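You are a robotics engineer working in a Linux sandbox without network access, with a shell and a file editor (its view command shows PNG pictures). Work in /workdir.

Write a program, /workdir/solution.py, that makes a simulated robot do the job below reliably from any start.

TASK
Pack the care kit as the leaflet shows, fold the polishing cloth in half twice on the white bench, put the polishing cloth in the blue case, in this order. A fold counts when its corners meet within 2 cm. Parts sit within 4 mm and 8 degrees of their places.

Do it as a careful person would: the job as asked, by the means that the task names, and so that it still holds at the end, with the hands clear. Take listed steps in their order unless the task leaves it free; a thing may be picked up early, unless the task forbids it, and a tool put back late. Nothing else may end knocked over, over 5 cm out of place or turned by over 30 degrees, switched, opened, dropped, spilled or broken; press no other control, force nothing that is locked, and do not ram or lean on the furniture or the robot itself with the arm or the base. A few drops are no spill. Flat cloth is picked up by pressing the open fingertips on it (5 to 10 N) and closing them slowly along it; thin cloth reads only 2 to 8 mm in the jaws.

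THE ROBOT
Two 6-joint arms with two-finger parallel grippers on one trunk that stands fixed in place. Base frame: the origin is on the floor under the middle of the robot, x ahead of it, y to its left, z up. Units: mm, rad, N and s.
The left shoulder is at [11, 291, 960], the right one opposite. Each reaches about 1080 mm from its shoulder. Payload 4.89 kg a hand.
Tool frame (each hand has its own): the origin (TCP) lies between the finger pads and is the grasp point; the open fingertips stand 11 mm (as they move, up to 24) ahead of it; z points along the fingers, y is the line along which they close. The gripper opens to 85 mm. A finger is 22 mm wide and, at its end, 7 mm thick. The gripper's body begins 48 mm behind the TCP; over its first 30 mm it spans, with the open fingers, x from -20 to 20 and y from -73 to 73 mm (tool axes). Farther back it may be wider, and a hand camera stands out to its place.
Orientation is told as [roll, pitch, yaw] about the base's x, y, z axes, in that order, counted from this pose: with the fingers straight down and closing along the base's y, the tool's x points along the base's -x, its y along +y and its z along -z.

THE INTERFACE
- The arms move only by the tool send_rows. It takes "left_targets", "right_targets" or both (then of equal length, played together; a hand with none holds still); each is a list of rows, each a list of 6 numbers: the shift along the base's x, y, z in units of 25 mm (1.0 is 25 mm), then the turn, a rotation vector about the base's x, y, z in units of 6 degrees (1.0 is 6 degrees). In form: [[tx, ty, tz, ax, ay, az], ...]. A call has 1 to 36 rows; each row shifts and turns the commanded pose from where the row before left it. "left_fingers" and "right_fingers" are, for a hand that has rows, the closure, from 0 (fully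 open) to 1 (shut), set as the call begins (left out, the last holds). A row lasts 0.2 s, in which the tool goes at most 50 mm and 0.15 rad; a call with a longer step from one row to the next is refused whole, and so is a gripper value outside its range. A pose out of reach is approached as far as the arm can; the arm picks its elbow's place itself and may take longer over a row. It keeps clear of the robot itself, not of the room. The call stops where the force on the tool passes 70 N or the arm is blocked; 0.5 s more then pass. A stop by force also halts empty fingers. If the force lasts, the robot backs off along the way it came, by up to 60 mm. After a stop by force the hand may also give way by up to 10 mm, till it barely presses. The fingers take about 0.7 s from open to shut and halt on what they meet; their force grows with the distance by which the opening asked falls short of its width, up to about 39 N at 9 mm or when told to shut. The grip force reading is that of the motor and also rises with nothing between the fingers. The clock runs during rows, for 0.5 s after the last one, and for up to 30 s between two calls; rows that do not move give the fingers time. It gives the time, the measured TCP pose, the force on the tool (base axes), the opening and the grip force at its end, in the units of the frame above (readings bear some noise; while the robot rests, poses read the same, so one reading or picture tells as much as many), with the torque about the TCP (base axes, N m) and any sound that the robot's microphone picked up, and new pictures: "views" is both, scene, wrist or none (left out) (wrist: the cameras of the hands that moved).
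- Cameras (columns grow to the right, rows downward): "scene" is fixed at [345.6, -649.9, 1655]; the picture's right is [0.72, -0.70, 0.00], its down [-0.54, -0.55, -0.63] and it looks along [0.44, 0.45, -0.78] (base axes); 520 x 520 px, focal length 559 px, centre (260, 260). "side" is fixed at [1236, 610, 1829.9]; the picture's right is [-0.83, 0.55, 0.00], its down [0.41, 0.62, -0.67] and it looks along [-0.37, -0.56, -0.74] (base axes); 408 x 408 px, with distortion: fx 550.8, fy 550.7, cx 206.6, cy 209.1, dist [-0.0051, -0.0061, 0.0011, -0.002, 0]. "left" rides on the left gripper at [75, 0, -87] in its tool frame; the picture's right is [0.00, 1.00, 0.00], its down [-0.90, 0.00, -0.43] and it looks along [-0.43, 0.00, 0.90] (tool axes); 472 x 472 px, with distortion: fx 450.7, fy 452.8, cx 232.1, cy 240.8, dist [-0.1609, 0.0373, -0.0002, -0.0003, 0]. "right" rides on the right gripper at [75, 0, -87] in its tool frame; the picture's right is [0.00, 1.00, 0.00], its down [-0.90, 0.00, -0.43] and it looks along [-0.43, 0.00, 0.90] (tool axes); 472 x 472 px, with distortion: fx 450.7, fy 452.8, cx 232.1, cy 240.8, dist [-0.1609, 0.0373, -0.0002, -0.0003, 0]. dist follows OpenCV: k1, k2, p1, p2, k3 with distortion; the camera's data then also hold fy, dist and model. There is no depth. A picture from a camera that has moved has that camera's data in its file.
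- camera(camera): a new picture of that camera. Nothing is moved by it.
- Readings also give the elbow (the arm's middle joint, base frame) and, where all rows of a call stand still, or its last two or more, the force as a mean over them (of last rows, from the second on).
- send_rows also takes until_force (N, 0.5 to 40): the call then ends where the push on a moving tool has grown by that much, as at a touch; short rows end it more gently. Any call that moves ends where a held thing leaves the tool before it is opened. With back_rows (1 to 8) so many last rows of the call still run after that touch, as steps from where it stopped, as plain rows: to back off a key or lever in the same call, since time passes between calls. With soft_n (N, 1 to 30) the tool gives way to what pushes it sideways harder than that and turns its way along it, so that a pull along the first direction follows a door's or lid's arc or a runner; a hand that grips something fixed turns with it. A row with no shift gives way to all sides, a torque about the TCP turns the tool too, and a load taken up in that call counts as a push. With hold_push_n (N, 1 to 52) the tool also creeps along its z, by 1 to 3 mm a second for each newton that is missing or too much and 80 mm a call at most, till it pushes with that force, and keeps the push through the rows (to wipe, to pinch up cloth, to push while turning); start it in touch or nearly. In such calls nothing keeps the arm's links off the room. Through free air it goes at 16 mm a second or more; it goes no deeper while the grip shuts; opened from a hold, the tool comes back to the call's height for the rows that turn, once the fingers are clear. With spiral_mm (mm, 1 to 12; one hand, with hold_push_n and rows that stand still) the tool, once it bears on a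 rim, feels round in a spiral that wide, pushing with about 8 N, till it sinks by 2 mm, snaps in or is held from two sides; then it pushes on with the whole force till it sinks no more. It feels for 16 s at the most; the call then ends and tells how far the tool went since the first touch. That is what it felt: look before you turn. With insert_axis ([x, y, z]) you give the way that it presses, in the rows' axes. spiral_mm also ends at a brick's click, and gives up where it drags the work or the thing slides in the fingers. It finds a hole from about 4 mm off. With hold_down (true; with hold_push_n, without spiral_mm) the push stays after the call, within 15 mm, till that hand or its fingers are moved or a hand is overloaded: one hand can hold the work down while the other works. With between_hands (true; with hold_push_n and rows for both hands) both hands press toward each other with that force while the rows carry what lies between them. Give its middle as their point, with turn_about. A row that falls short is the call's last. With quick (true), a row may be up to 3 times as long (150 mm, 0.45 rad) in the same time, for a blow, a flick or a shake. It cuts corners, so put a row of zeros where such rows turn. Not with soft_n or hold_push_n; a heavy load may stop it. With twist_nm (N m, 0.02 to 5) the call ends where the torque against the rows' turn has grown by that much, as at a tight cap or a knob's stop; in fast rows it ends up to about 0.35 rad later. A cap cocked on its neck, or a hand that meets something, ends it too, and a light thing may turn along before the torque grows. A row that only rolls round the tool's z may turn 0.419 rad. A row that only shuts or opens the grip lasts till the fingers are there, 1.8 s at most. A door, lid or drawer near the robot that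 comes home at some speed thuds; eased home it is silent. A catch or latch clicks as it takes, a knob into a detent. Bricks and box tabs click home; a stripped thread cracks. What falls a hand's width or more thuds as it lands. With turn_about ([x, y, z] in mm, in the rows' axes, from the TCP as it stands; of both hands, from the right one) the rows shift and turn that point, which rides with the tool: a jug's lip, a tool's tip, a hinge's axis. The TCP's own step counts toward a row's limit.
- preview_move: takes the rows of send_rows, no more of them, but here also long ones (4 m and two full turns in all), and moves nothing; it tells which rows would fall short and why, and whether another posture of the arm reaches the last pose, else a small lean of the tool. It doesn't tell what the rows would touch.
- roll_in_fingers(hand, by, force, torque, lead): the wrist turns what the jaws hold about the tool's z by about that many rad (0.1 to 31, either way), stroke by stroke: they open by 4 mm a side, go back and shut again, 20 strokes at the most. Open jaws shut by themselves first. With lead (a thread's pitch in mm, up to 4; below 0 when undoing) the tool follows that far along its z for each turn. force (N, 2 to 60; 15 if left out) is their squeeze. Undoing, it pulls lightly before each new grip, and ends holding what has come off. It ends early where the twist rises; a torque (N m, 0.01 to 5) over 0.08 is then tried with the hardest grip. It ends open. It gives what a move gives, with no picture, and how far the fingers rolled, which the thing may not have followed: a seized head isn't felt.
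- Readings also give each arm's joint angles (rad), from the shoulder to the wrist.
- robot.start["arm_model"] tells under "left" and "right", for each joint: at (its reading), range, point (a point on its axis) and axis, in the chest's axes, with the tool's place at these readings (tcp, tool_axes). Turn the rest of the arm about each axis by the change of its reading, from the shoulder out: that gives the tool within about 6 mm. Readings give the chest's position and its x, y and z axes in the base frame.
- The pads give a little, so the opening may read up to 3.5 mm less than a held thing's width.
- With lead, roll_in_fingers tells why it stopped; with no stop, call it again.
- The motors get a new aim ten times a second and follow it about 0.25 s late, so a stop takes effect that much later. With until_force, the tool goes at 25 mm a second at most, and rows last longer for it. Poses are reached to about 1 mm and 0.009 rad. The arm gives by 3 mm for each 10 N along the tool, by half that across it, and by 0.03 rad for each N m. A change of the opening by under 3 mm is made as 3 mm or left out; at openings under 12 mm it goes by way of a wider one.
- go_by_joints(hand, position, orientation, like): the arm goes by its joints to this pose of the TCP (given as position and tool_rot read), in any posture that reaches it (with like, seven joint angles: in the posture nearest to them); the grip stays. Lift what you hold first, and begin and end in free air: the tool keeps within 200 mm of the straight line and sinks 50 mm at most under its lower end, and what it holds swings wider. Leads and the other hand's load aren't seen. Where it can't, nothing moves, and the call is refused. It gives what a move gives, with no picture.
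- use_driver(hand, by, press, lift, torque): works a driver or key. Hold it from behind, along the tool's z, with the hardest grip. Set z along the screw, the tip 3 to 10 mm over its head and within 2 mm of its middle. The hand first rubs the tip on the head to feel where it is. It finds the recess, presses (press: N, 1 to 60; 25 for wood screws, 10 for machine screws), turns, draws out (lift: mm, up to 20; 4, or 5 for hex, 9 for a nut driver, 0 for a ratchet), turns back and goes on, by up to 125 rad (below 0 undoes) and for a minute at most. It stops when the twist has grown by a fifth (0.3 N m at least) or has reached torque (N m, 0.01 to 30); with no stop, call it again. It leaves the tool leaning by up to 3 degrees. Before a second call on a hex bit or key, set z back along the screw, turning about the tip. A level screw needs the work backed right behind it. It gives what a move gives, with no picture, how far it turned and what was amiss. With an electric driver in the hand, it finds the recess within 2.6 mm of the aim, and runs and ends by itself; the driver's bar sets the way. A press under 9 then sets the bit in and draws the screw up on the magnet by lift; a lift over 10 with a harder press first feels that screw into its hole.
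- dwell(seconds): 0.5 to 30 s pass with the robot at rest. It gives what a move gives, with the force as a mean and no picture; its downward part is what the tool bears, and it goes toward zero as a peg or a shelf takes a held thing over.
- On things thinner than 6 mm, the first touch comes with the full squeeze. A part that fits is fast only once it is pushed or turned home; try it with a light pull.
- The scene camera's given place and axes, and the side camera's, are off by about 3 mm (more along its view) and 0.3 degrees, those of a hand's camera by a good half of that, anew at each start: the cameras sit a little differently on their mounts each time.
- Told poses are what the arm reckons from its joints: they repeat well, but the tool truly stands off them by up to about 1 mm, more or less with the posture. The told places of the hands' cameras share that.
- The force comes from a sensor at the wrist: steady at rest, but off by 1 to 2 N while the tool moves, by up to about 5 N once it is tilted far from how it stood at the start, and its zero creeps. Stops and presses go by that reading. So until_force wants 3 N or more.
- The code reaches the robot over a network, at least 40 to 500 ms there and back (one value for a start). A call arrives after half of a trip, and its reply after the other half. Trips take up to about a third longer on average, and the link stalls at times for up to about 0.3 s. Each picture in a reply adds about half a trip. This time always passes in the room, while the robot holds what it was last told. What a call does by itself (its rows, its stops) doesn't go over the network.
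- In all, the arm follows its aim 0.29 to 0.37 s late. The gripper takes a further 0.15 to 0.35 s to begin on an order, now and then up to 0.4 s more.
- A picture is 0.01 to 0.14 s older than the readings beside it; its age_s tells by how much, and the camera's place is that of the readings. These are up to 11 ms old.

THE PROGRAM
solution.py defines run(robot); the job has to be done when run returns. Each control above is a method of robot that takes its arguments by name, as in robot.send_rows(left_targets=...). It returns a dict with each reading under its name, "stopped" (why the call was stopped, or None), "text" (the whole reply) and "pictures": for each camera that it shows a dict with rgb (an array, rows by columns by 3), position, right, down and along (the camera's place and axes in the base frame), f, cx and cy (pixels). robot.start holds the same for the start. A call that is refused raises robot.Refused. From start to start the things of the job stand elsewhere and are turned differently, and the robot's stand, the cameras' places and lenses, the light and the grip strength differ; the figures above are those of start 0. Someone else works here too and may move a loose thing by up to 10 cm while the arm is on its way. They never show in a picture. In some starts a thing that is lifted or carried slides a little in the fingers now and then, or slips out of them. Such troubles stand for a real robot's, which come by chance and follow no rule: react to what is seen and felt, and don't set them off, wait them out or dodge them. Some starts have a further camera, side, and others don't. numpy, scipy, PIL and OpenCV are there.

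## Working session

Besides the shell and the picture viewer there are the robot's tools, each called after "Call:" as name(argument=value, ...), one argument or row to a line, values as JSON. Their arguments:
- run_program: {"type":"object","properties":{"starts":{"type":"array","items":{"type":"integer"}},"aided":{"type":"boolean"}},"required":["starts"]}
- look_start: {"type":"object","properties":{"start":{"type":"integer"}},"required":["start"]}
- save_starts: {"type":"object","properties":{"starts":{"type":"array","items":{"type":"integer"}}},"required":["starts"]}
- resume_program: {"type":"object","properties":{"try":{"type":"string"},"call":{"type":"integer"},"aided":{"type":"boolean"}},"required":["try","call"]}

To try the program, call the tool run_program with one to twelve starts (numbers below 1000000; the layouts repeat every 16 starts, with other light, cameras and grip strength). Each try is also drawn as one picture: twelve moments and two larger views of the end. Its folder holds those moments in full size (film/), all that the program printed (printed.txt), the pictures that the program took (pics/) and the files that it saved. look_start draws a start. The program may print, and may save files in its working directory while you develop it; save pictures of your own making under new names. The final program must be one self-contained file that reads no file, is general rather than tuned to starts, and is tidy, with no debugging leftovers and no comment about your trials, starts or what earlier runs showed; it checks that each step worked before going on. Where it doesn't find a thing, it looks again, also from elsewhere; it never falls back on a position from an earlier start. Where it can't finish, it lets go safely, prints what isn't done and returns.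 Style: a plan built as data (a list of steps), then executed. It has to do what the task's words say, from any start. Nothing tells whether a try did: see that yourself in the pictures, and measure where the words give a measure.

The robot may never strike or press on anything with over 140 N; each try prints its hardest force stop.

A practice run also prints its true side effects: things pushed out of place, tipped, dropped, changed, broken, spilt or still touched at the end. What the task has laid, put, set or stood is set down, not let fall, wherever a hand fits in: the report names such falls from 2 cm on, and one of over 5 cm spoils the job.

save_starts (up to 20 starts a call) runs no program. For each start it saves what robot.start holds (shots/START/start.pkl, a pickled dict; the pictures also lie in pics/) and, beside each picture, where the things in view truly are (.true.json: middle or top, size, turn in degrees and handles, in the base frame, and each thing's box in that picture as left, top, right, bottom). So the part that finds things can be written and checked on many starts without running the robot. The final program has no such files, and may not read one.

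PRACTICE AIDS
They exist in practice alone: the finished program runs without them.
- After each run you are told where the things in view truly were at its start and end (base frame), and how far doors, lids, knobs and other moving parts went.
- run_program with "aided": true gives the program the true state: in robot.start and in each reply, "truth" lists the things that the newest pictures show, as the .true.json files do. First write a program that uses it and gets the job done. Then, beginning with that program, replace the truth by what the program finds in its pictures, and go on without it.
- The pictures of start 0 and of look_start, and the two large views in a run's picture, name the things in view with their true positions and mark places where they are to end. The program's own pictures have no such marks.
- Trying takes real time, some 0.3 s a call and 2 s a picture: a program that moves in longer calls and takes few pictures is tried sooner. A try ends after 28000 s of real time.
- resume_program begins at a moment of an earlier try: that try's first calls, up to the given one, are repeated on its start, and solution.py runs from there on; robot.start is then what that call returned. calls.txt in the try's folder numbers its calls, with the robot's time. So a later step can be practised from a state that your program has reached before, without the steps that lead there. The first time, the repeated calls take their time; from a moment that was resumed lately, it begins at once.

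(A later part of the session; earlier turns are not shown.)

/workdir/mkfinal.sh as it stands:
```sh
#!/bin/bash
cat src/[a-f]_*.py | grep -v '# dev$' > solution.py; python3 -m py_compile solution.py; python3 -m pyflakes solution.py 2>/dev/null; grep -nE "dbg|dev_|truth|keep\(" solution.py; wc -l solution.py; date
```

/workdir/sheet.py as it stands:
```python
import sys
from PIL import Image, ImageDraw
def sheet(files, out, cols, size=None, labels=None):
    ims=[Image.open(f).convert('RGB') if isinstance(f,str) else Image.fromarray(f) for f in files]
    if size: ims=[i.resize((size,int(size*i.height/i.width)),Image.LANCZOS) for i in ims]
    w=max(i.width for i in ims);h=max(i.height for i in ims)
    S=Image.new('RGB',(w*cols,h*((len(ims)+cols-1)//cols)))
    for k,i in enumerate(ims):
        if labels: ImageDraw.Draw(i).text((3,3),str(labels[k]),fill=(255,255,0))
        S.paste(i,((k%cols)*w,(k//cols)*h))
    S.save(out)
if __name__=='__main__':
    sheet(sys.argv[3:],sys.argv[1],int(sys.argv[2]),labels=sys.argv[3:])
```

```bash
cd /workdir && cat dev.py dev2.py e25.py t13.py t14.py t10.py; ./mkfinal.sh
```

```text
import pickle, json
def truth(reply):
    return {t['name']: t for t in reply.get('truth', [])}
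def show(rig, tag='', hands=HANDS):
    r = rig.reply
    print(tag, 't=%.1f' % r['time_s'], r['stopped'] or '', *[f"{h[0]}: p{r[h+'_position']} err{np.round(rig.pose(h)[0]-rig.aim[h][0],1).tolist()} rerr{np.round(turn_between(rig.aim[h][1],rig.pose(h)[1]),3).tolist()} F{r[h+'_force']} w{r[h+'_gripper_width']} g{r[h+'_gripper_force']}" for h in hands])
SHOTS = []
def dump(cols=4, name='sheet.png'):
    ims = SHOTS + [SHOTS[0] * 0] * (-len(SHOTS) % cols)
    cv2.imwrite(name, np.vstack([np.hstack(ims[i:i + cols]) for i in range(0, len(ims), cols)])[:, :, ::-1])
def corners(r):
    c = truth(r).get('polishing cloth')
    return None if c is None else np.array(c['own_corners'])
ARM_MODEL = {'left': {'at': [0.36495, 0.47368, 0.0, 1.31144, 1.7853, 1.5708, 0.3646], 'range': [[-2.96706, 2.96706], [-1.65806, 1.95477], [0.0, 0.0], [0.03491, 2.86234], [-1.15192, 4.76475], [-2.96706, 2.96706], [-3.05433, 3.05433]], 'point': [[60.0, 420.0, 0.0], [10.7, 291.1, 0.0], [10.7, 291.1, 0.0], [238.6, 344.3, 378.2], [596.4, 207.5, 294.8], [551.1, 88.9, 294.8], [644.5, 53.2, 194.9]], 'axis': [[0.0, 0.0, -1.0], [0.3569, 0.9341, 0.0], [0.0, 0.0, 0.0], [0.3569, 0.9341, 0.0], [-0.3569, -0.9341, 0.0], [0.9341, -0.3569, 0.0001], [-0.0001, 0.0, 1.0]], 'slides': [False, False, False, False, False, False, False], 'tcp': [644.5, 53.2, 52.8], 'tool_axes': [[-1.0, 0.0004, -0.0001], [0.0004, 1.0, 0.0], [0.0001, 0.0, -1.0]]}, 'right': {'at': [-0.33249, -0.18797, 0.0, 2.15967, 1.97135, 1.57132, -0.33301], 'range': [[-2.96706, 2.96706], [-1.65806, 1.95477], [0.0, 0.0], [0.03491, 2.86234], [-1.15192, 4.76475], [-2.96706, 2.96706], [-3.05433, 3.05433]], 'point': [[60.0, -420.0, 0.0], [105.1, -289.6, 0.0], [105.1, -289.6, 0.0], [-12.8, -387.5, 417.5], [328.4, -505.3, 264.6], [369.8, -385.2, 264.6], [464.3, -417.9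, 164.5]], 'axis': [[0.0, 0.0, 1.0], [0.3265, 0.9452, 0.0], [0.0, 0.0, 0.0], [0.3265, 0.9452, 0.0], [-0.3265, -0.9452, 0.0], [-0.9452, 0.3265, 0.0003], [-0.0004, -0.0005, -1.0]], 'slides': [False, False, False, False, False, False, False], 'tcp': [464.3, -418.0, 22.5], 'tool_axes': [[-1.0, -0.0004, 0.0004], [-0.0004, 1.0, -0.0005], [-0.0004, -0.0005, -1.0]]}}

def resumed(robot):
    if 'arm_model' not in robot.start: robot.start['arm_model'] = ARM_MODEL
    if 'chest position' not in robot.start:
        keep = dict(robot.start); robot.start.update(robot.dwell(seconds=0.5))
    return Rig(robot)
np.set_printoptions(precision=2, suppress=True, linewidth=200)
LOG = []
def fmt(x):
    if isinstance(x, (float, np.floating)): return '%.2f' % x if abs(x) < 10 else '%.1f' % x
    if isinstance(x, (np.ndarray, tuple, list)): return '[' + ' '.join(fmt(y) for y in x) + ']'
    if isinstance(x, dict): return '{' + ' '.join(f'{k}:{fmt(v)}' for k, v in x.items()) + '}'
    return str(x)
def dbg(*a):
    LOG.append(' '.join(fmt(x) for x in a))
    open('log.txt', 'a').write(LOG[-1] + '\n')
def dev_truth(cell, part):
    dbg('   truth', str(truth(cell.rig.robot.camera(camera='scene')).get(part.name)))
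HELD = []
def dev_held(cell, part, grip, view):
    t = truth(cell.rig.reply).get(part.name)
    if t:
        held = grip.part_at(cell.rig.pose(PACKER))
        dbg('   truly held off', np.array(t['centre']) - held.foot - held.axes[:, 2] * t['size'][2] / 2, 'tilt', t['tilt'])
    HELD.append((part.name, cell.rig.reply['pictures'][PACKER], cell.white[PACKER], cell.mount[PACKER], cell.rig.pose(PACKER), cell.rig.opening(PACKER), grip.foot, grip.axes, t))
    pickle.dump(HELD, open('held.pkl', 'wb'))
def dev_mid(cell, left, right):
    C = corners(cell.rig.reply)
    if C is not None: dbg('mid err', *[min((cell.edge.place(*m) - (C[i] + C[i - 1])[:2] / 2 for i in range(4)), key=np.linalg.norm) for m in (left, right)])
def C3(rig, tag, fresh=True):
    r = rig.robot.camera(camera='scene') if fresh else rig.reply
    c = corners(r)
    if c is None: dbg(tag, None); return
    rel = (c[1:] - c[0]).astype(int).tolist(); T = truth(r)['polishing cloth']
    dbg(tag, str(c[0].astype(int).tolist()), str(rel).replace(' ', ''), 'd01 %.0f d23 %.0f d03 %.0f d12 %.0f ALL %.0f open %.2f top %d' % (dist(c[0], c[1]), dist(c[2], c[3]), dist(c[0], c[3]), dist(c[1], c[2]), max(dist(a, b) for a in c for b in c), T['lies_open'], T['top_z'])); return c
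def keep(im, tag):
    im = cv2.resize(np.ascontiguousarray(im), (472, 472)); cv2.putText(im, tag, (5, 465), 0, 0.8, (255, 255, 0), 2); SHOTS.append(im); dump(4)
import os, re
N = int(re.search(r'start(\d+)', os.getcwd()).group(1))
SK, DROPS = {57: (60, {0: 'b', 3: 'c'}), 61: (60, {1: 'b', 4: 'c'}), 73: (90, {2: 'b', 5: 'c'}), 77: (90, {3: 'b', 0: 'c'}), 89: (40, {4: 'b', 1: 'c'}), 93: (40, {5: 'b', 2: 'c'}),
    48: (60, {0: 'b'}), 52: (90, {1: 'c'}), 53: (90, {2: 'b'}), 63: (90, {3: 'b'}), 50: (120, {4: 'b'}), 55: (120, {5: 'c'})}[N]
SKEWS = [s for s in (120, 90, 75, 60, 40, 20, 0) if s <= SK]
dbg('variant', SK, str(DROPS))
_insert = insert
def insert(cell, part, grip):
    where = DROPS.pop(KIT.index(part), None)
    if not where: return _insert(cell, part, grip)
    rig = cell.rig; p, R = rig.aim[PACKER]
    xy = cell.case.floor() if where == 'c' else p[:2] + np.array([-30, 0]) * (p[0] > 850) + np.array([40, 0]) * (p[0] < 660)
    rig.shift(PACKER, UP * 100)
    yaw = rig.reach[PACKER].outward(xy) + np.pi / 2
    rig.move(PACKER, at(xy, p[2] + 100), tool(yaw, -0.8)); rig.shift(PACKER, -UP * 65)
    rig.stay([PACKER], 4, {PACKER: 70}); rig.shift(PACKER, UP * 40); rig.stay([PACKER], 4, {PACKER: 0})
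    return False
_approach = approach_part
def approach_part(cell, part):
    s = _approach(cell, part); t = truth(cell.rig.reply).get(part.name)
    if t and (t['tilt'] > 5 or not s.upright): dbg('   LYING', s.upright, s.along(part.height / 2) - t['centre'], np.degrees(bearing(s.axes[:, 2])), s.score, 'true tilt', t['tilt'])
    return s
_pack = pack
def pack(cell, part):
    try: _pack(cell, part)
    except Trouble as e:
        dbg('PACKFAIL', str(e)); dev_truth(cell, part); let_go(cell); cell.packed.append(part); FAILED.append(part)
FAILED = []
PLAN = [(s[0], pack, s[2]) if s[1] is _pack else s for s in PLAN if s[1] is not check_kit]
from t10 import *
import L; L.dbg=lambda *a: None
def unhand(v,w=85):
    R=v.told[1]@np.array([[0,1,0],[-0.9023,0,-0.4311],[-0.4311,0,0.9023]]); v.hide_fingers(v.told[0]-R@CAMERA_AT,R,w)
def cases(run):
    out=[]
    for d in sorted(glob.glob(f'runs/{run}_*')):
        txt=open(d+'/log.txt').read()
        T=[eval(m) for m in re.findall(r'LOST None\n   truth (\{.*\})',txt)]
        sc=sorted(int(os.path.basename(f)[:3]) for f in glob.glob(d+'/pics/*_scene.png'))[1:]
        ev=[m for m in re.findall(r'(LOST \w+|PACKFAIL)',txt)]
        ns=sorted(int(os.path.basename(f)[:3]) for f in glob.glob(d+'/pics/*_right.png'))[1:]
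        white=bench_colour(pic(d,ns[0])); V=[View(pic(d,n),white) for n in ns[:13]]
        case=find_case(V[:4],KIT); mount,case=calibrate_mount(V[4:],case)
        for n,t in zip([n for n,e in zip(sc,ev) if e=='LOST None'],T):
            W=[View(pic(d,k),white,mount) for k in [k for k in ns if k>n][:3]]
            for v in W: unhand(v)
            out.append((d[-2:],t,W,case))
    return out
if __name__=='__main__':
    C=cases('035'); pickle.dump(C,open('lying.pkl','wb')); rows=[]
    for s,t,W,case in C:
        print(s,t['name'],t['centre'],t['tilt'],t['yaw'])
        ims=[]
        for v in W:
            c=np.array(t['centre']); u=v.project(c); k=2.0/v.scale(c)
            im=cv2.warpAffine(np.uint8(np.clip(v.rgb*190,0,255)),np.array([[k,0,80-u[0]*k],[0,k,80-u[1]*k]]),(160,160),flags=cv2.INTER_CUBIC)[::-1,::-1].copy()
            cv2.putText(im,s,(2,12),0,0.45,(255,0,255),1); ims.append(im)
        rows.append(np.hstack(ims))
    while len(rows)%3: rows.append(rows[0]*0)
    cv2.imwrite('v/a.png',np.vstack([np.hstack(rows[i:i+3]) for i in range(0,len(rows),3)])[:,:,::-1])
from t13 import *
C=pickle.load(open('lying.pkl','rb')); rows=[]
P={p.name:p for p in KIT}
for s,t,W,case in C:
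    part=P[t['name']]; c=np.array(t['centre']); level=740 if c[2]-(part.width if t['tilt']>45 else part.height)/2<742.5 else 744
    def joint(axes,blur):
        fs=[fit_part(v,part,resting(part,c,level,axes),5.0,blur) for v in W]; return np.mean([f.score for f in fs]),fs
    out=[]
    for blur in (2.0,4.0):
        sc=[joint(turn(a*UP)@turn([np.pi/2,0,0])@turn([0,0,np.pi/6]),blur) for a in np.radians(np.arange(0,360,6))]
        k=int(np.argmax([x[0] for x in sc])); up=joint(np.eye(3),blur)
        out.append('lying %d %s flip %.2f off15 %.2f up %s'%(6*k,np.round([f.score for f in sc[k][1]],2),max(sc[(k+j)%60][0] for j in range(27,34)),sc[(k+2)%60][0],np.round([f.score for f in up[1]],2)))
    print(s,t['name'][:8],t['tilt'],' || '.join(out))
    if t['tilt']>45 and sc[k][0]>0.3: rows.append(np.hstack([overlay(v,part,f,160,maps=(i==2)) for i,(v,f) in enumerate(zip(W,sc[k][1]))]))
while len(rows)%3: rows.append(rows[0]*0)
cv2.imwrite('v/a.png',np.vstack([np.hstack(rows[i:i+3]) for i in range(0,len(rows),3)])[:,:,::-1])
from D import *
import os,re
def pic(d,n,cam='right'):
    j=json.load(open(f'{d}/pics/{n:03d}_{cam}.json')); j['rgb']=cv2.imread(f'{d}/pics/{n:03d}_{cam}.png')[:,:,::-1].copy(); return j
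def views(d):
    ns=sorted(int(os.path.basename(f)[:3]) for f in glob.glob(d+'/pics/*_right.png'))[1:]
    white=bench_colour(pic(d,ns[0])); V=[View(pic(d,n),white) for n in ns]
    for v,n in zip(V,ns): v.n=n
    case=find_case(V[:4]); mount,case=calibrate_mount(V[4:9],case)
    for v in V: v.remount(mount)
    return V,case
if __name__=='__main__':
  ims=[]
  for d in sorted(glob.glob('runs/016_start*'))[:6]:
    V,case=views(d); out=[]
    for k,part in enumerate(KIT):
        seat=Sighting(at(case.hole(part),CASE_FLOOR),turn(case.yaw*UP))
        neg=max(refine_part(v,part.sunk,seat,6.0).score for v in V[4:9])
        pos=[refine_part(v,part.sunk,seat,6.0) for v in V[-8:]]
        out.append('%.2f|'%neg+' '.join('%.2f'%p.score for p in pos if p.score>0.01))
        if k==4:
            for v,p in zip(V[-8:],pos):
                if p.score>0.01 and len(ims)<12: ims.append(overlay(v,part.sunk,p,250))
    print(d[-7:],' ; '.join(out))
  while len(ims)%6: ims.append(ims[0]*0)
  cv2.imwrite('v/a.png',np.vstack([np.hstack(ims[i:i+6]) for i in range(0,len(ims),6)])[:,:,::-1])
1531 solution.py
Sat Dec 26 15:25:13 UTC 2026
```

Call:
run_program(
  starts=[100,101,102,103,104,105,106,107,108,109],
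  aided=false,
)

```text
start 100: the program ran to its end; ended at 369 s after 193 calls; force stops 0; side effects: none; picture: runs/036_start100/film.png
truly, at the start (base frame, mm): care case middle [771.0, -457.0, 752.0], turned -157.0 degrees; glass cleaner bottle middle [796.0, -159.0, 778.0], turned 46.0 degrees; brass gland middle [953.0, -210.0, 759.0], turned -60.0 degrees; grease tub middle [892.0, -194.0, 758.0], turned -55.0 degrees; stopping plug middle [663.0, -172.0, 754.0], turned -176.0 degrees; drying capsule middle [667.0, -226.0, 761.0], turned 141.0 degrees; touch-up paint pot middle [809.0, -236.0, 758.0], turned 78.0 degrees; polishing cloth middle [768.0, 102.0, 741.0], its own corners [[569.0, 254.0, 741.0], [618.0, -86.0, 741.0], [957.0, -44.0, 741.0], [908.0, 296.0, 741.0]], 100% lying open; white bench top [907.0, -50.0, 740.0], turned -90.0 degrees; blue case top [759.0, -429.0, 744.0], turned -157.0 degrees
truly, at the end (base frame, mm): care case middle [771.0, -457.0, 752.0], turned -157.0 degrees; glass cleaner bottle middle [914.0, -518.0, 782.0], turned -6.0 degrees; brass gland middle [874.0, -535.0, 763.0], turned -37.0 degrees; grease tub middle [841.0, -364.0, 762.0], turned -68.0 degrees; stopping plug middle [663.0, -172.0, 754.0], turned -176.0 degrees; drying capsule middle [667.0, -226.0, 761.0], turned 141.0 degrees; touch-up paint pot middle [809.0, -236.0, 758.0], turned 78.0 degrees; polishing cloth middle [768.0, 102.0, 741.0], its own corners [[569.0, 254.0, 741.0], [618.0, -86.0, 741.0], [957.0, -44.0, 741.0], [908.0, 296.0, 741.0]], 100% lying open; white bench top [907.0, -50.0, 740.0], turned -90.0 degrees; blue case top [759.0, -429.0, 744.0], turned -157.0 degrees
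Could not pack the grease tub: the grease tub is not in its hole.
Not done: pack the grease tub; pack the stopping plug; pack the drying capsule; pack the touch-up paint pot; check the packed kit; find the edge of the bench; fold the cloth in half; fold the cloth in half again; put the cloth in the case

start 101: the program ran to its end; ended at 432 s after 232 calls; force stops 0; side effects: none; picture: runs/036_start101/film.png
truly, at the start (base frame, mm): care case middle [730.0, -358.0, 752.0], turned 28.0 degrees; glass cleaner bottle middle [884.0, -10.0, 778.0], turned -70.0 degrees; brass gland middle [593.0, -16.0, 759.0], turned 21.0 degrees; grease tub middle [903.0, -93.0, 758.0], turned 141.0 degrees; stopping plug middle [598.0, -73.0, 754.0], turned -85.0 degrees; drying capsule middle [718.0, -105.0, 761.0], turned -62.0 degrees; touch-up paint pot middle [793.0, -41.0, 758.0], turned -95.0 degrees; polishing cloth middle [728.0, 262.0, 741.0], its own corners [[524.0, 407.0, 741.0], [585.0, 69.0, 741.0], [922.0, 122.0, 741.0], [862.0, 460.0, 741.0]], 100% lying open; white bench top [857.0, 100.0, 740.0], turned -90.0 degrees; blue case top [745.0, -385.0, 744.0], turned 28.0 degrees
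truly, at the end (base frame, mm): care case middle [730.0, -358.0, 752.0], turned 28.0 degrees; glass cleaner bottle middle [582.0, -308.0, 782.0], turned -84.0 degrees; brass gland middle [620.0, -288.0, 763.0], turned -32.0 degrees; grease tub middle [660.0, -268.0, 762.0], turned 28.0 degrees; stopping plug middle [698.0, -248.0, 758.0], turned -92.0 degrees; drying capsule middle [735.0, -228.0, 765.0], turned -140.0 degrees; touch-up paint pot middle [774.0, -209.0, 762.0], turned -90.0 degrees; polishing cloth middle [740.0, -388.0, 749.0], its own corners [[628.0, -346.0, 745.0], [631.0, -345.0, 751.0], [627.0, -355.0, 748.0], [634.0, -352.0, 747.0]], 26% lying open; white bench top [857.0, 100.0, 740.0], turned -90.0 degrees; blue case top [745.0, -385.0, 744.0], turned 28.0 degrees
The kit is packed, and the folded cloth is in the case.

start 102: the program ran to its end; ended at 425 s after 232 calls; force stops 0; side effects: none; picture: runs/036_start102/film.png
truly, at the start (base frame, mm): care case middle [740.0, -456.0, 752.0], turned -23.0 degrees; glass cleaner bottle middle [768.0, -183.0, 778.0], turned 35.0 degrees; brass gland middle [574.0, -163.0, 759.0], turned -7.0 degrees; grease tub middle [964.0, -234.0, 758.0], turned 131.0 degrees; stopping plug middle [858.0, -147.0, 754.0], turned -122.0 degrees; drying capsule middle [864.0, -227.0, 761.0], turned -180.0 degrees; touch-up paint pot middle [685.0, -150.0, 758.0], turned -164.0 degrees; polishing cloth middle [777.0, 79.0, 741.0], its own corners [[591.0, 247.0, 741.0], [612.0, -96.0, 741.0], [953.0, -82.0, 741.0], [933.0, 261.0, 741.0]], 100% lying open; white bench top [907.0, -50.0, 740.0], turned -90.0 degrees; blue case top [728.0, -485.0, 744.0], turned -23.0 degrees
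truly, at the end (base frame, mm): care case middle [740.0, -456.0, 752.0], turned -23.0 degrees; glass cleaner bottle middle [685.0, -310.0, 782.0], turned 12.0 degrees; brass gland middle [725.0, -327.0, 763.0], turned -83.0 degrees; grease tub middle [765.0, -344.0, 762.0], turned -23.0 degrees; stopping plug middle [803.0, -362.0, 758.0], turned -83.0 degrees; drying capsule middle [843.0, -378.0, 765.0], turned -112.0 degrees; touch-up paint pot middle [883.0, -395.0, 762.0], turned 174.0 degrees; polishing cloth middle [723.0, -485.0, 749.0], its own corners [[677.0, -375.0, 745.0], [683.0, -378.0, 751.0], [673.0, -381.0, 748.0], [675.0, -381.0, 747.0]], 26% lying open; white bench top [907.0, -50.0, 740.0], turned -90.0 degrees; blue case top [728.0, -485.0, 744.0], turned -23.0 degrees
The kit is packed, and the folded cloth is in the case.

start 103: the program ran to its end; ended at 454 s after 234 calls; force stops 0; side effects: none; picture: runs/036_start103/film.png
truly, at the start (base frame, mm): care case middle [656.0, -445.0, 752.0], turned 1.0 degrees; glass cleaner bottle middle [845.0, -246.0, 778.0], turned -112.0 degrees; brass gland middle [688.0, -246.0, 759.0], turned 56.0 degrees; grease tub middle [819.0, -182.0, 758.0], turned -77.0 degrees; stopping plug middle [733.0, -193.0, 754.0], turned 159.0 degrees; drying capsule middle [868.0, -390.0, 761.0], turned 100.0 degrees; touch-up paint pot middle [559.0, -234.0, 758.0], turned 43.0 degrees; polishing cloth middle [650.0, 48.0, 741.0], its own corners [[459.0, 210.0, 741.0], [491.0, -132.0, 741.0], [832.0, -107.0, 741.0], [800.0, 235.0, 741.0]], 100% lying open; white bench top [807.0, -100.0, 740.0], turned -90.0 degrees; blue case top [657.0, -476.0, 744.0], turned 1.0 degrees
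truly, at the end (base frame, mm): care case middle [656.0, -445.0, 752.0], turned 1.0 degrees; glass cleaner bottle middle [545.0, -337.0, 782.0], turned -80.0 degrees; brass gland middle [588.0, -335.0, 763.0], turned 3.0 degrees; grease tub middle [631.0, -334.0, 762.0], turned 1.0 degrees; stopping plug middle [674.0, -333.0, 758.0], turned -179.0 degrees; drying capsule middle [717.0, -331.0, 765.0], turned 12.0 degrees; touch-up paint pot middle [760.0, -331.0, 762.0], turned 73.0 degrees; polishing cloth middle [653.0, -476.0, 749.0], its own corners [[567.0, -393.0, 745.0], [573.0, -393.0, 751.0], [564.0, -401.0, 749.0], [568.0, -399.0, 747.0]], 26% lying open; white bench top [807.0, -100.0, 740.0], turned -90.0 degrees; blue case top [657.0, -476.0, 744.0], turned 1.0 degrees
The kit is packed, and the folded cloth is in the case.

start 104: the program ran to its end; ended at 470 s after 245 calls; force stops 0; side effects: none; picture: runs/036_start104/film.png
truly, at the start (base frame, mm): care case middle [772.0, -370.0, 752.0], turned 0.0 degrees; glass cleaner bottle middle [964.0, -80.0, 778.0], turned -56.0 degrees; brass gland middle [816.0, -162.0, 759.0], turned 47.0 degrees; grease tub middle [898.0, -150.0, 758.0], turned -17.0 degrees; stopping plug middle [611.0, -173.0, 754.0], turned -170.0 degrees; drying capsule middle [614.0, -108.0, 761.0], turned -95.0 degrees; touch-up paint pot middle [714.0, -121.0, 758.0], turned -138.0 degrees; polishing cloth middle [777.0, 184.0, 741.0], its own corners [[628.0, 385.0, 741.0], [581.0, 45.0, 741.0], [918.0, -8.0, 741.0], [965.0, 332.0, 741.0]], 100% lying open; white bench top [907.0, 0.0, 740.0], turned -90.0 degrees; blue case top [772.0, -401.0, 744.0], turned 0.0 degrees
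truly, at the end (base frame, mm): care case middle [772.0, -370.0, 752.0], turned 0.0 degrees; glass cleaner bottle middle [665.0, -258.0, 782.0], turned -71.0 degrees; brass gland middle [708.0, -258.0, 763.0], turned 0.0 degrees; grease tub middle [750.0, -259.0, 762.0], turned 3.0 degrees; stopping plug middle [793.0, -259.0, 758.0], turned -120.0 degrees; drying capsule middle [837.0, -260.0, 765.0], turned -20.0 degrees; touch-up paint pot middle [880.0, -260.0, 762.0], turned -139.0 degrees; polishing cloth middle [765.0, -402.0, 749.0], its own corners [[684.0, -313.0, 745.0], [688.0, -316.0, 751.0], [681.0, -323.0, 749.0], [682.0, -325.0, 747.0]], 26% lying open; white bench top [907.0, 0.0, 740.0], turned -90.0 degrees; blue case top [772.0, -401.0, 744.0], turned 0.0 degrees
The kit is packed, and the folded cloth is in the case.

start 105: the program ran to its end; ended at 564 s after 239 calls; force stops 0; side effects: none; picture: runs/036_start105/film.png
truly, at the start (base frame, mm): care case middle [794.0, -437.0, 752.0], turned -25.0 degrees; glass cleaner bottle middle [1016.0, -274.0, 778.0], turned 44.0 degrees; brass gland middle [648.0, -57.0, 759.0], turned -170.0 degrees; grease tub middle [921.0, -193.0, 758.0], turned 11.0 degrees; stopping plug middle [660.0, -155.0, 754.0], turned -44.0 degrees; drying capsule middle [702.0, -207.0, 761.0], turned 147.0 degrees; touch-up paint pot middle [810.0, -182.0, 758.0], turned -132.0 degrees; polishing cloth middle [831.0, 104.0, 741.0], its own corners [[658.0, 285.0, 741.0], [660.0, -56.0, 751.0], [995.0, -69.0, 741.0], [1000.0, 274.0, 741.0]], 100% lying open; white bench top [957.0, -50.0, 740.0], turned -90.0 degrees; blue case top [781.0, -465.0, 744.0], turned -25.0 degrees
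truly, at the end (base frame, mm): care case middle [794.0, -437.0, 752.0], turned -25.0 degrees; glass cleaner bottle middle [742.0, -291.0, 782.0], turned 49.0 degrees; brass gland middle [782.0, -308.0, 763.0], turned 156.0 degrees; grease tub middle [822.0, -326.0, 762.0], turned -25.0 degrees; stopping plug middle [861.0, -345.0, 758.0], turned -25.0 degrees; drying capsule middle [900.0, -364.0, 765.0], turned -133.0 degrees; touch-up paint pot middle [939.0, -381.0, 762.0], turned -142.0 degrees; polishing cloth middle [780.0, -465.0, 749.0], its own corners [[742.0, -351.0, 745.0], [748.0, -358.0, 752.0], [736.0, -359.0, 749.0], [739.0, -358.0, 747.0]], 26% lying open; white bench top [957.0, -50.0, 740.0], turned -90.0 degrees; blue case top [781.0, -465.0, 744.0], turned -25.0 degrees
The kit is packed, and the folded cloth is in the case.

start 106: the program ran to its end; ended at 468 s after 239 calls; force stops 0; side effects: none; picture: runs/036_start106/film.png
truly, at the start (base frame, mm): care case middle [787.0, -443.0, 752.0], turned -58.0 degrees; glass cleaner bottle middle [735.0, -148.0, 778.0], turned 52.0 degrees; brass gland middle [733.0, -204.0, 759.0], turned 12.0 degrees; grease tub middle [856.0, -201.0, 758.0], turned 126.0 degrees; stopping plug middle [604.0, -200.0, 754.0], turned -104.0 degrees; drying capsule middle [579.0, -109.0, 761.0], turned 105.0 degrees; touch-up paint pot middle [790.0, -187.0, 758.0], turned 89.0 degrees; polishing cloth middle [790.0, 59.0, 741.0], its own corners [[604.0, 226.0, 741.0], [626.0, -117.0, 741.0], [967.0, -101.0, 741.0], [945.0, 242.0, 741.0]], 100% lying open; white bench top [907.0, -50.0, 740.0], turned -90.0 degrees; blue case top [760.0, -460.0, 744.0], turned -58.0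 degrees
truly, at the end (base frame, mm): care case middle [787.0, -443.0, 752.0], turned -58.0 degrees; glass cleaner bottle middle [823.0, -291.0, 782.0], turned -7.0 degrees; brass gland middle [846.0, -328.0, 763.0], turned 2.0 degrees; grease tub middle [869.0, -364.0, 762.0], turned -57.0 degrees; stopping plug middle [893.0, -401.0, 758.0], turned -178.0 degrees; drying capsule middle [915.0, -437.0, 765.0], turned 122.0 degrees; touch-up paint pot middle [938.0, -474.0, 762.0], turned 91.0 degrees; polishing cloth middle [758.0, -455.0, 749.0], its own corners [[791.0, -340.0, 745.0], [789.0, -345.0, 751.0], [780.0, -340.0, 748.0], [784.0, -345.0, 747.0]], 27% lying open; white bench top [907.0, -50.0, 740.0], turned -90.0 degrees; blue case top [760.0, -460.0, 744.0], turned -58.0 degrees
The kit is packed, and the folded cloth is in the case.

start 107: the program ran to its end; ended at 453 s after 239 calls; force stops 0; side effects: none; picture: runs/036_start107/film.png
truly, at the start (base frame, mm): care case middle [760.0, -412.0, 752.0], turned -90.0 degrees; glass cleaner bottle middle [948.0, -192.0, 778.0], turned -88.0 degrees; brass gland middle [595.0, -151.0, 759.0], turned -86.0 degrees; grease tub middle [855.0, -144.0, 758.0], turned 33.0 degrees; stopping plug middle [793.0, -197.0, 754.0], turned 3.0 degrees; drying capsule middle [746.0, -155.0, 761.0], turned 84.0 degrees; touch-up paint pot middle [600.0, -56.0, 758.0], turned -109.0 degrees; polishing cloth middle [790.0, 59.0, 741.0], its own corners [[604.0, 226.0, 741.0], [626.0, -117.0, 741.0], [967.0, -101.0, 741.0], [945.0, 241.0, 741.0]], 100% lying open; white bench top [907.0, -50.0, 740.0], turned -90.0 degrees; blue case top [729.0, -412.0, 744.0], turned -90.0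 degrees
truly, at the end (base frame, mm): care case middle [760.0, -412.0, 752.0], turned -90.0 degrees; glass cleaner bottle middle [872.0, -305.0, 782.0], turned -43.0 degrees; brass gland middle [873.0, -346.0, 763.0], turned -150.0 degrees; grease tub middle [873.0, -390.0, 762.0], turned -90.0 degrees; stopping plug middle [873.0, -433.0, 758.0], turned -30.0 degrees; drying capsule middle [871.0, -476.0, 765.0], turned 69.0 degrees; touch-up paint pot middle [871.0, -520.0, 762.0], turned -124.0 degrees; polishing cloth middle [727.0, -405.0, 749.0], its own corners [[816.0, -323.0, 745.0], [810.0, -326.0, 751.0], [803.0, -317.0, 749.0], [807.0, -324.0, 747.0]], 26% lying open; white bench top [907.0, -50.0, 740.0], turned -90.0 degrees; blue case top [729.0, -412.0, 744.0], turned -90.0 degrees
The kit is packed, and the folded cloth is in the case.

start 108: the program ran to its end; ended at 585 s after 257 calls; force stops 0; side effects: none; picture: runs/036_start108/film.png
truly, at the start (base frame, mm): care case middle [750.0, -397.0, 752.0], turned -104.0 degrees; glass cleaner bottle middle [923.0, -197.0, 778.0], turned 86.0 degrees; brass gland middle [664.0, -152.0, 759.0], turned 32.0 degrees; grease tub middle [937.0, -133.0, 758.0], turned 6.0 degrees; stopping plug middle [603.0, -107.0, 754.0], turned -21.0 degrees; drying capsule middle [743.0, -158.0, 761.0], turned -113.0 degrees; touch-up paint pot middle [818.0, -176.0, 758.0], turned 179.0 degrees; polishing cloth middle [759.0, 114.0, 741.0], its own corners [[571.0, 279.0, 741.0], [597.0, -63.0, 741.0], [938.0, -44.0, 741.0], [912.0, 298.0, 741.0]], 100% lying open; white bench top [907.0, -50.0, 740.0], turned -90.0 degrees; blue case top [720.0, -390.0, 744.0], turned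 -104.0 degrees
truly, at the end (base frame, mm): care case middle [750.0, -397.0, 752.0], turned -104.0 degrees; glass cleaner bottle middle [883.0, -319.0, 782.0], turned 42.0 degrees; brass gland middle [874.0, -361.0, 763.0], turned -44.0 degrees; grease tub middle [864.0, -402.0, 762.0], turned -104.0 degrees; stopping plug middle [854.0, -444.0, 758.0], turned -105.0 degrees; drying capsule middle [843.0, -486.0, 765.0], turned -141.0 degrees; touch-up paint pot middle [833.0, -528.0, 762.0], turned 156.0 degrees; polishing cloth middle [721.0, -385.0, 749.0], its own corners [[826.0, -326.0, 745.0], [819.0, -327.0, 751.0], [813.0, -317.0, 748.0], [818.0, -326.0, 747.0]], 27% lying open; white bench top [907.0, -50.0, 740.0], turned -90.0 degrees; blue case top [720.0, -390.0, 744.0], turned -104.0 degrees
The kit is packed, and the folded cloth is in the case.

start 109: the program ran to its end; ended at 553 s after 250 calls; force stops 0; side effects: none; picture: runs/036_start109/film.png
truly, at the start (base frame, mm): care case middle [845.0, -394.0, 752.0], turned 13.0 degrees; glass cleaner bottle middle [1003.0, -133.0, 778.0], turned -73.0 degrees; brass gland middle [712.0, -182.0, 759.0], turned 64.0 degrees; grease tub middle [887.0, -150.0, 758.0], turned -94.0 degrees; stopping plug middle [640.0, -299.0, 754.0], turned 34.0 degrees; drying capsule middle [619.0, -121.0, 761.0], turned 158.0 degrees; touch-up paint pot middle [774.0, -173.0, 758.0], turned 161.0 degrees; polishing cloth middle [833.0, 112.0, 741.0], its own corners [[646.0, 278.0, 741.0], [670.0, -64.0, 741.0], [1011.0, -48.0, 741.0], [987.0, 295.0, 741.0]], 100% lying open; white bench top [957.0, -50.0, 740.0], turned -90.0 degrees; blue case top [852.0, -424.0, 744.0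], turned 13.0 degrees
truly, at the end (base frame, mm): care case middle [845.0, -394.0, 752.0], turned 13.0 degrees; glass cleaner bottle middle [714.0, -309.0, 782.0], turned -90.0 degrees; brass gland middle [758.0, -299.0, 763.0], turned 13.0 degrees; grease tub middle [798.0, -290.0, 762.0], turned 13.0 degrees; stopping plug middle [840.0, -280.0, 758.0], turned 13.0 degrees; drying capsule middle [883.0, -270.0, 765.0], turned 67.0 degrees; touch-up paint pot middle [925.0, -260.0, 762.0], turned 144.0 degrees; polishing cloth middle [848.0, -425.0, 749.0], its own corners [[748.0, -359.0, 745.0], [756.0, -360.0, 750.0], [749.0, -368.0, 748.0], [750.0, -365.0, 747.0]], 26% lying open; white bench top [957.0, -50.0, 740.0], turned -90.0 degrees; blue case top [852.0, -424.0, 744.0], turned 13.0 degrees
The kit is packed, and the folded cloth is in the case.
```

View /workdir/runs/036_start100/film.png

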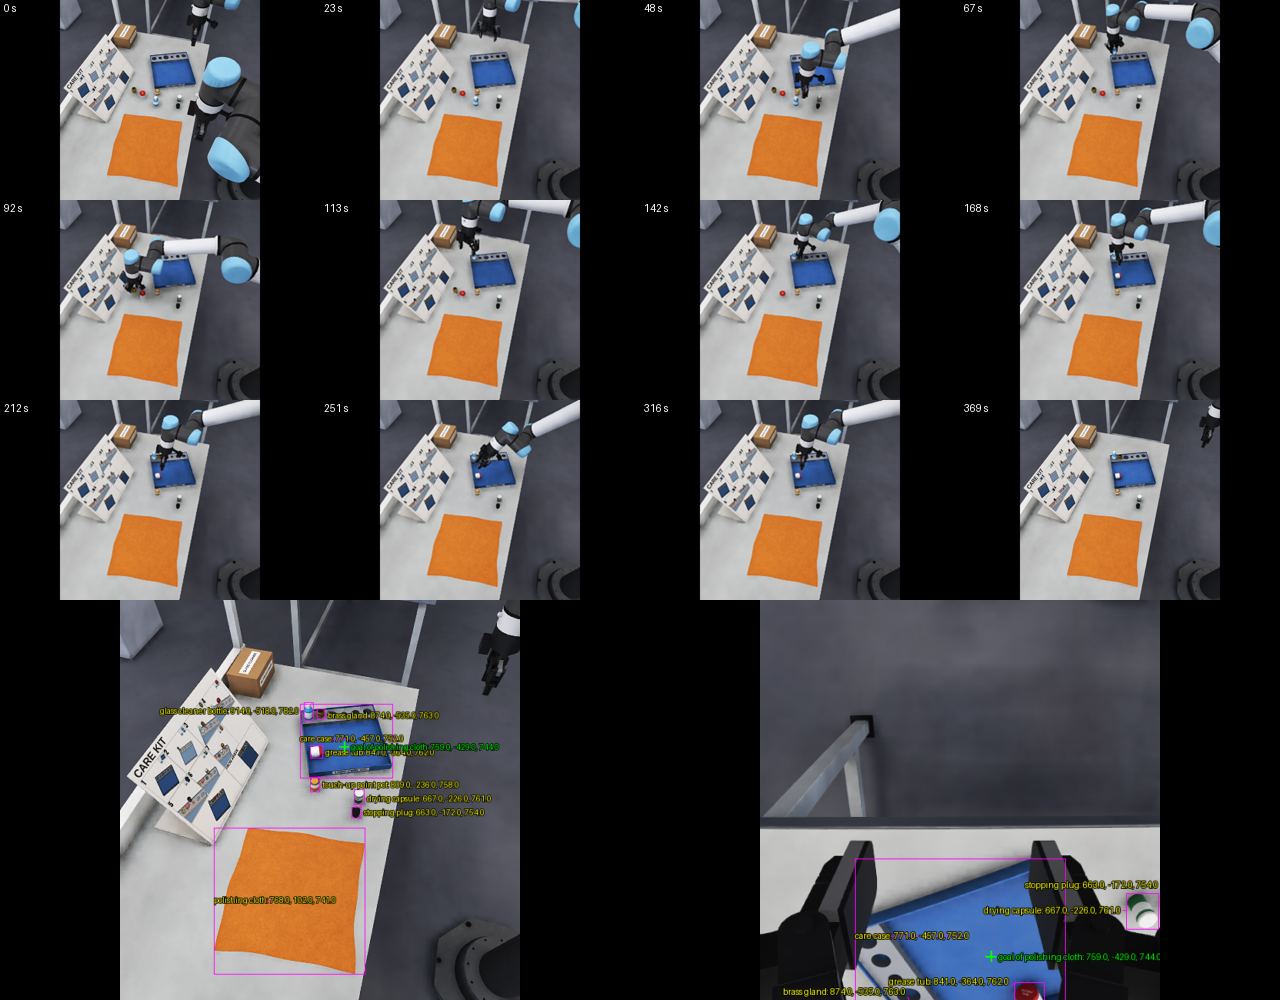

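```bash
cd /workdir && cp solution.py old/solution_036.py && cp -r src old/src_036 && ls runs/036_start100 runs/036_start100/pics | head -120 && cut -c1-220 runs/036_start100/calls.txt | sed -n 50,120p
```

```text
runs/036_start100:
calls.txt
film
film.png
pics
printed.txt
solution.py

runs/036_start100/pics:
000_left.json
000_left.png
000_right.json
000_right.png
000_scene.json
000_scene.png
000_side.json
000_side.png
003_right.json
003_right.png
006_right.json
006_right.png
009_right.json
009_right.png
011_right.json
011_right.png
014_right.json
014_right.png
017_right.json
017_right.png
022_right.json
022_right.png
028_right.json
028_right.png
031_right.json
031_right.png
034_right.json
034_right.png
037_right.json
037_right.png
041_right.json
041_right.png
048_right.json
048_right.png
054_right.json
054_right.png
058_right.json
058_right.png
062_right.json
062_right.png
066_right.json
066_right.png
073_right.json
073_right.png
076_right.json
076_right.png
078_right.json
078_right.png
082_right.json
082_right.png
086_right.json
086_right.png
092_right.json
092_right.png
100_right.json
100_right.png
103_right.json
103_right.png
107_right.json
107_right.png
111_right.json
111_right.png
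120_right.json
120_right.png
122_right.json
122_right.png
125_right.json
125_right.png
127_right.json
127_right.png
130_right.json
130_right.png
132_right.json
132_right.png
136_right.json
136_right.png
139_right.json
139_right.png
143_right.json
143_right.png
145_right.json
145_right.png
147_right.json
147_right.png
151_right.json
151_right.png
154_right.json
154_right.png
157_right.json
157_right.png
160_right.json
160_right.png
162_right.json
162_right.png
166_right.json
166_right.png
169_right.json
169_right.png
172_right.json
172_right.png
175_right.json
175_right.png
177_right.json
177_right.png
180_right.json
180_right.png
184_right.json
184_right.png
187_right.json
187_right.png
189_right.json
50 90.2 s send_rows
51 92.3 s send_rows
52 93.5 s send_rows
53 95.4 s send_rows
54 97.1 s send_rows
55 98.9 s send_rows
56 100.4 s send_rows
57 102.6 s send_rows
58 103.7 s send_rows
59 106.7 s send_rows
60 107.8 s send_rows
61 112.1 s send_rows
62 113.3 s send_rows
63 117.5 s send_rows
64 118.9 s send_rows
65 120.0 s send_rows
66 121.5 s send_rows
67 123.6 s send_rows
68 124.8 s send_rows
69 126.7 s send_rows
70 128.5 s send_rows
71 131.9 s send_rows
72 133.2 s send_rows
73 134.4 s send_rows
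74 136.2 s send_rows
75 137.3 s send_rows
76 140.2 s send_rows
77 141.7 s send_rows
78 143.3 s send_rows
79 144.4 s send_rows
80 146.1 s send_rows
81 148.8 s send_rows
82 149.9 s send_rows
83 153.4 s send_rows
84 154.8 s send_rows
85 155.9 s send_rows
86 157.2 s send_rows
87 159.2 s send_rows
88 160.3 s send_rows
89 162.3 s send_rows
90 163.9 s send_rows
91 166.4 s send_rows
92 168.3 s send_rows
93 169.9 s send_rows
94 171.0 s send_rows
95 173.0 s send_rows
96 174.1 s send_rows
97 176.9 s send_rows
98 178.0 s send_rows
99 182.3 s send_rows
100 183.5 s send_rows
101 186.3 s send_rows
102 187.5 s send_rows
103 190.3 s send_rows
104 191.4 s send_rows
105 195.8 s send_rows
106 197.0 s send_rows
107 200.3 s send_rows
108 201.7 s send_rows
109 202.8 s send_rows
110 204.2 s send_rows
111 206.8 s send_rows
112 207.9 s send_rows
113 209.6 s send_rows
114 212.0 s send_rows
115 213.1 s send_rows
116 215.9 s send_rows
117 217.1 s send_rows
118 221.4 s send_rows
119 222.6 s send_rows
120 225.8 s send_rows
```

```bash
cd /workdir && cat > sh.py <<'E'
import sys,cv2,glob,os,numpy as np
d=sys.argv[1]; a,b=int(sys.argv[2]),int(sys.argv[3]); cols=int(sys.argv[4]) if len(sys.argv)>4 else 5; S=int(sys.argv[5]) if len(sys.argv)>5 else 300
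ims=[]
for f in sorted(glob.glob(f'runs/{d}/pics/*.png')):
    n=int(os.path.basename(f)[:3])
    if a<=n<=b and 'scene' not in f:
        im=cv2.resize(cv2.imread(f)[::-1,::-1],(S,S),interpolation=cv2.INTER_AREA); cv2.putText(im,os.path.basename(f)[:5],(3,S-5),0,0.5,(255,0,255),1); ims.append(im)
while len(ims)%cols: ims.append(ims[0]*0)
cv2.imwrite('v/a.png',np.vstack([np.hstack(ims[i:i+cols]) for i in range(0,len(ims),cols)]))
E
python3 sh.py 036_start100 82 140 4 330; cat D.py L.py
```

```text
from L import *
np.set_printoptions(precision=2,suppress=True,linewidth=200)
def load(starts=(16,17,19,21,23,26)):
    D={}
    for s in starts:
        out,T=pickle.load(open(f'runs/013_start{s}/data.pkl','rb'))
        white=bench_colour(out[2][1]); V=[]
        for tag,pic,pose,w in out:
            v=View(pic,white); v.hide_fingers(*pose,w); v.tag=tag; v.pose=pose; v.w=w; V.append(v)
        c=T['care case']; case=Case(np.array(c['centre'][:2]),np.radians(c['yaw']))
        mount,case=calibrate_mount([v for v in V if v.tag=='holes'],case)
        for v in V: v.remount(mount)
        D[s]=(V,T,case)
    return D
def overlay(v,part,f,size=300,maps=False):
    corner,covers=draw_part(v,part,f.foot,f.axes,12)
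    n=max(covers[0].shape); sz=(n,n)
    im=np.clip(patch(v.rgb,corner,sz)*170,0,255)
    if maps: im=np.dstack([patch(v.colour(part.colours[-1]),corner,sz),patch(v.colour(part.colours[0]),corner,sz),1-patch(v.clear,corner,sz)])*255
    im=cv2.resize(np.uint8(im),(size,size),interpolation=cv2.INTER_CUBIC)
    for c in covers:
        c=cv2.resize(patch(c,(0,0),sz),(size,size))
        cs,_=cv2.findContours(np.uint8(c>.5),cv2.RETR_LIST,cv2.CHAIN_APPROX_NONE); cv2.drawContours(im,cs,-1,(255,0,255),1)
    return np.ascontiguousarray(im[::-1,::-1])
import glob as _g
for _f in sorted(_g.glob('/workdir/src/[a-z]_*.py')): exec(compile(open(_f).read(), _f, 'exec'))
import pickle, glob, json, sys, time
from sheet import sheet
```

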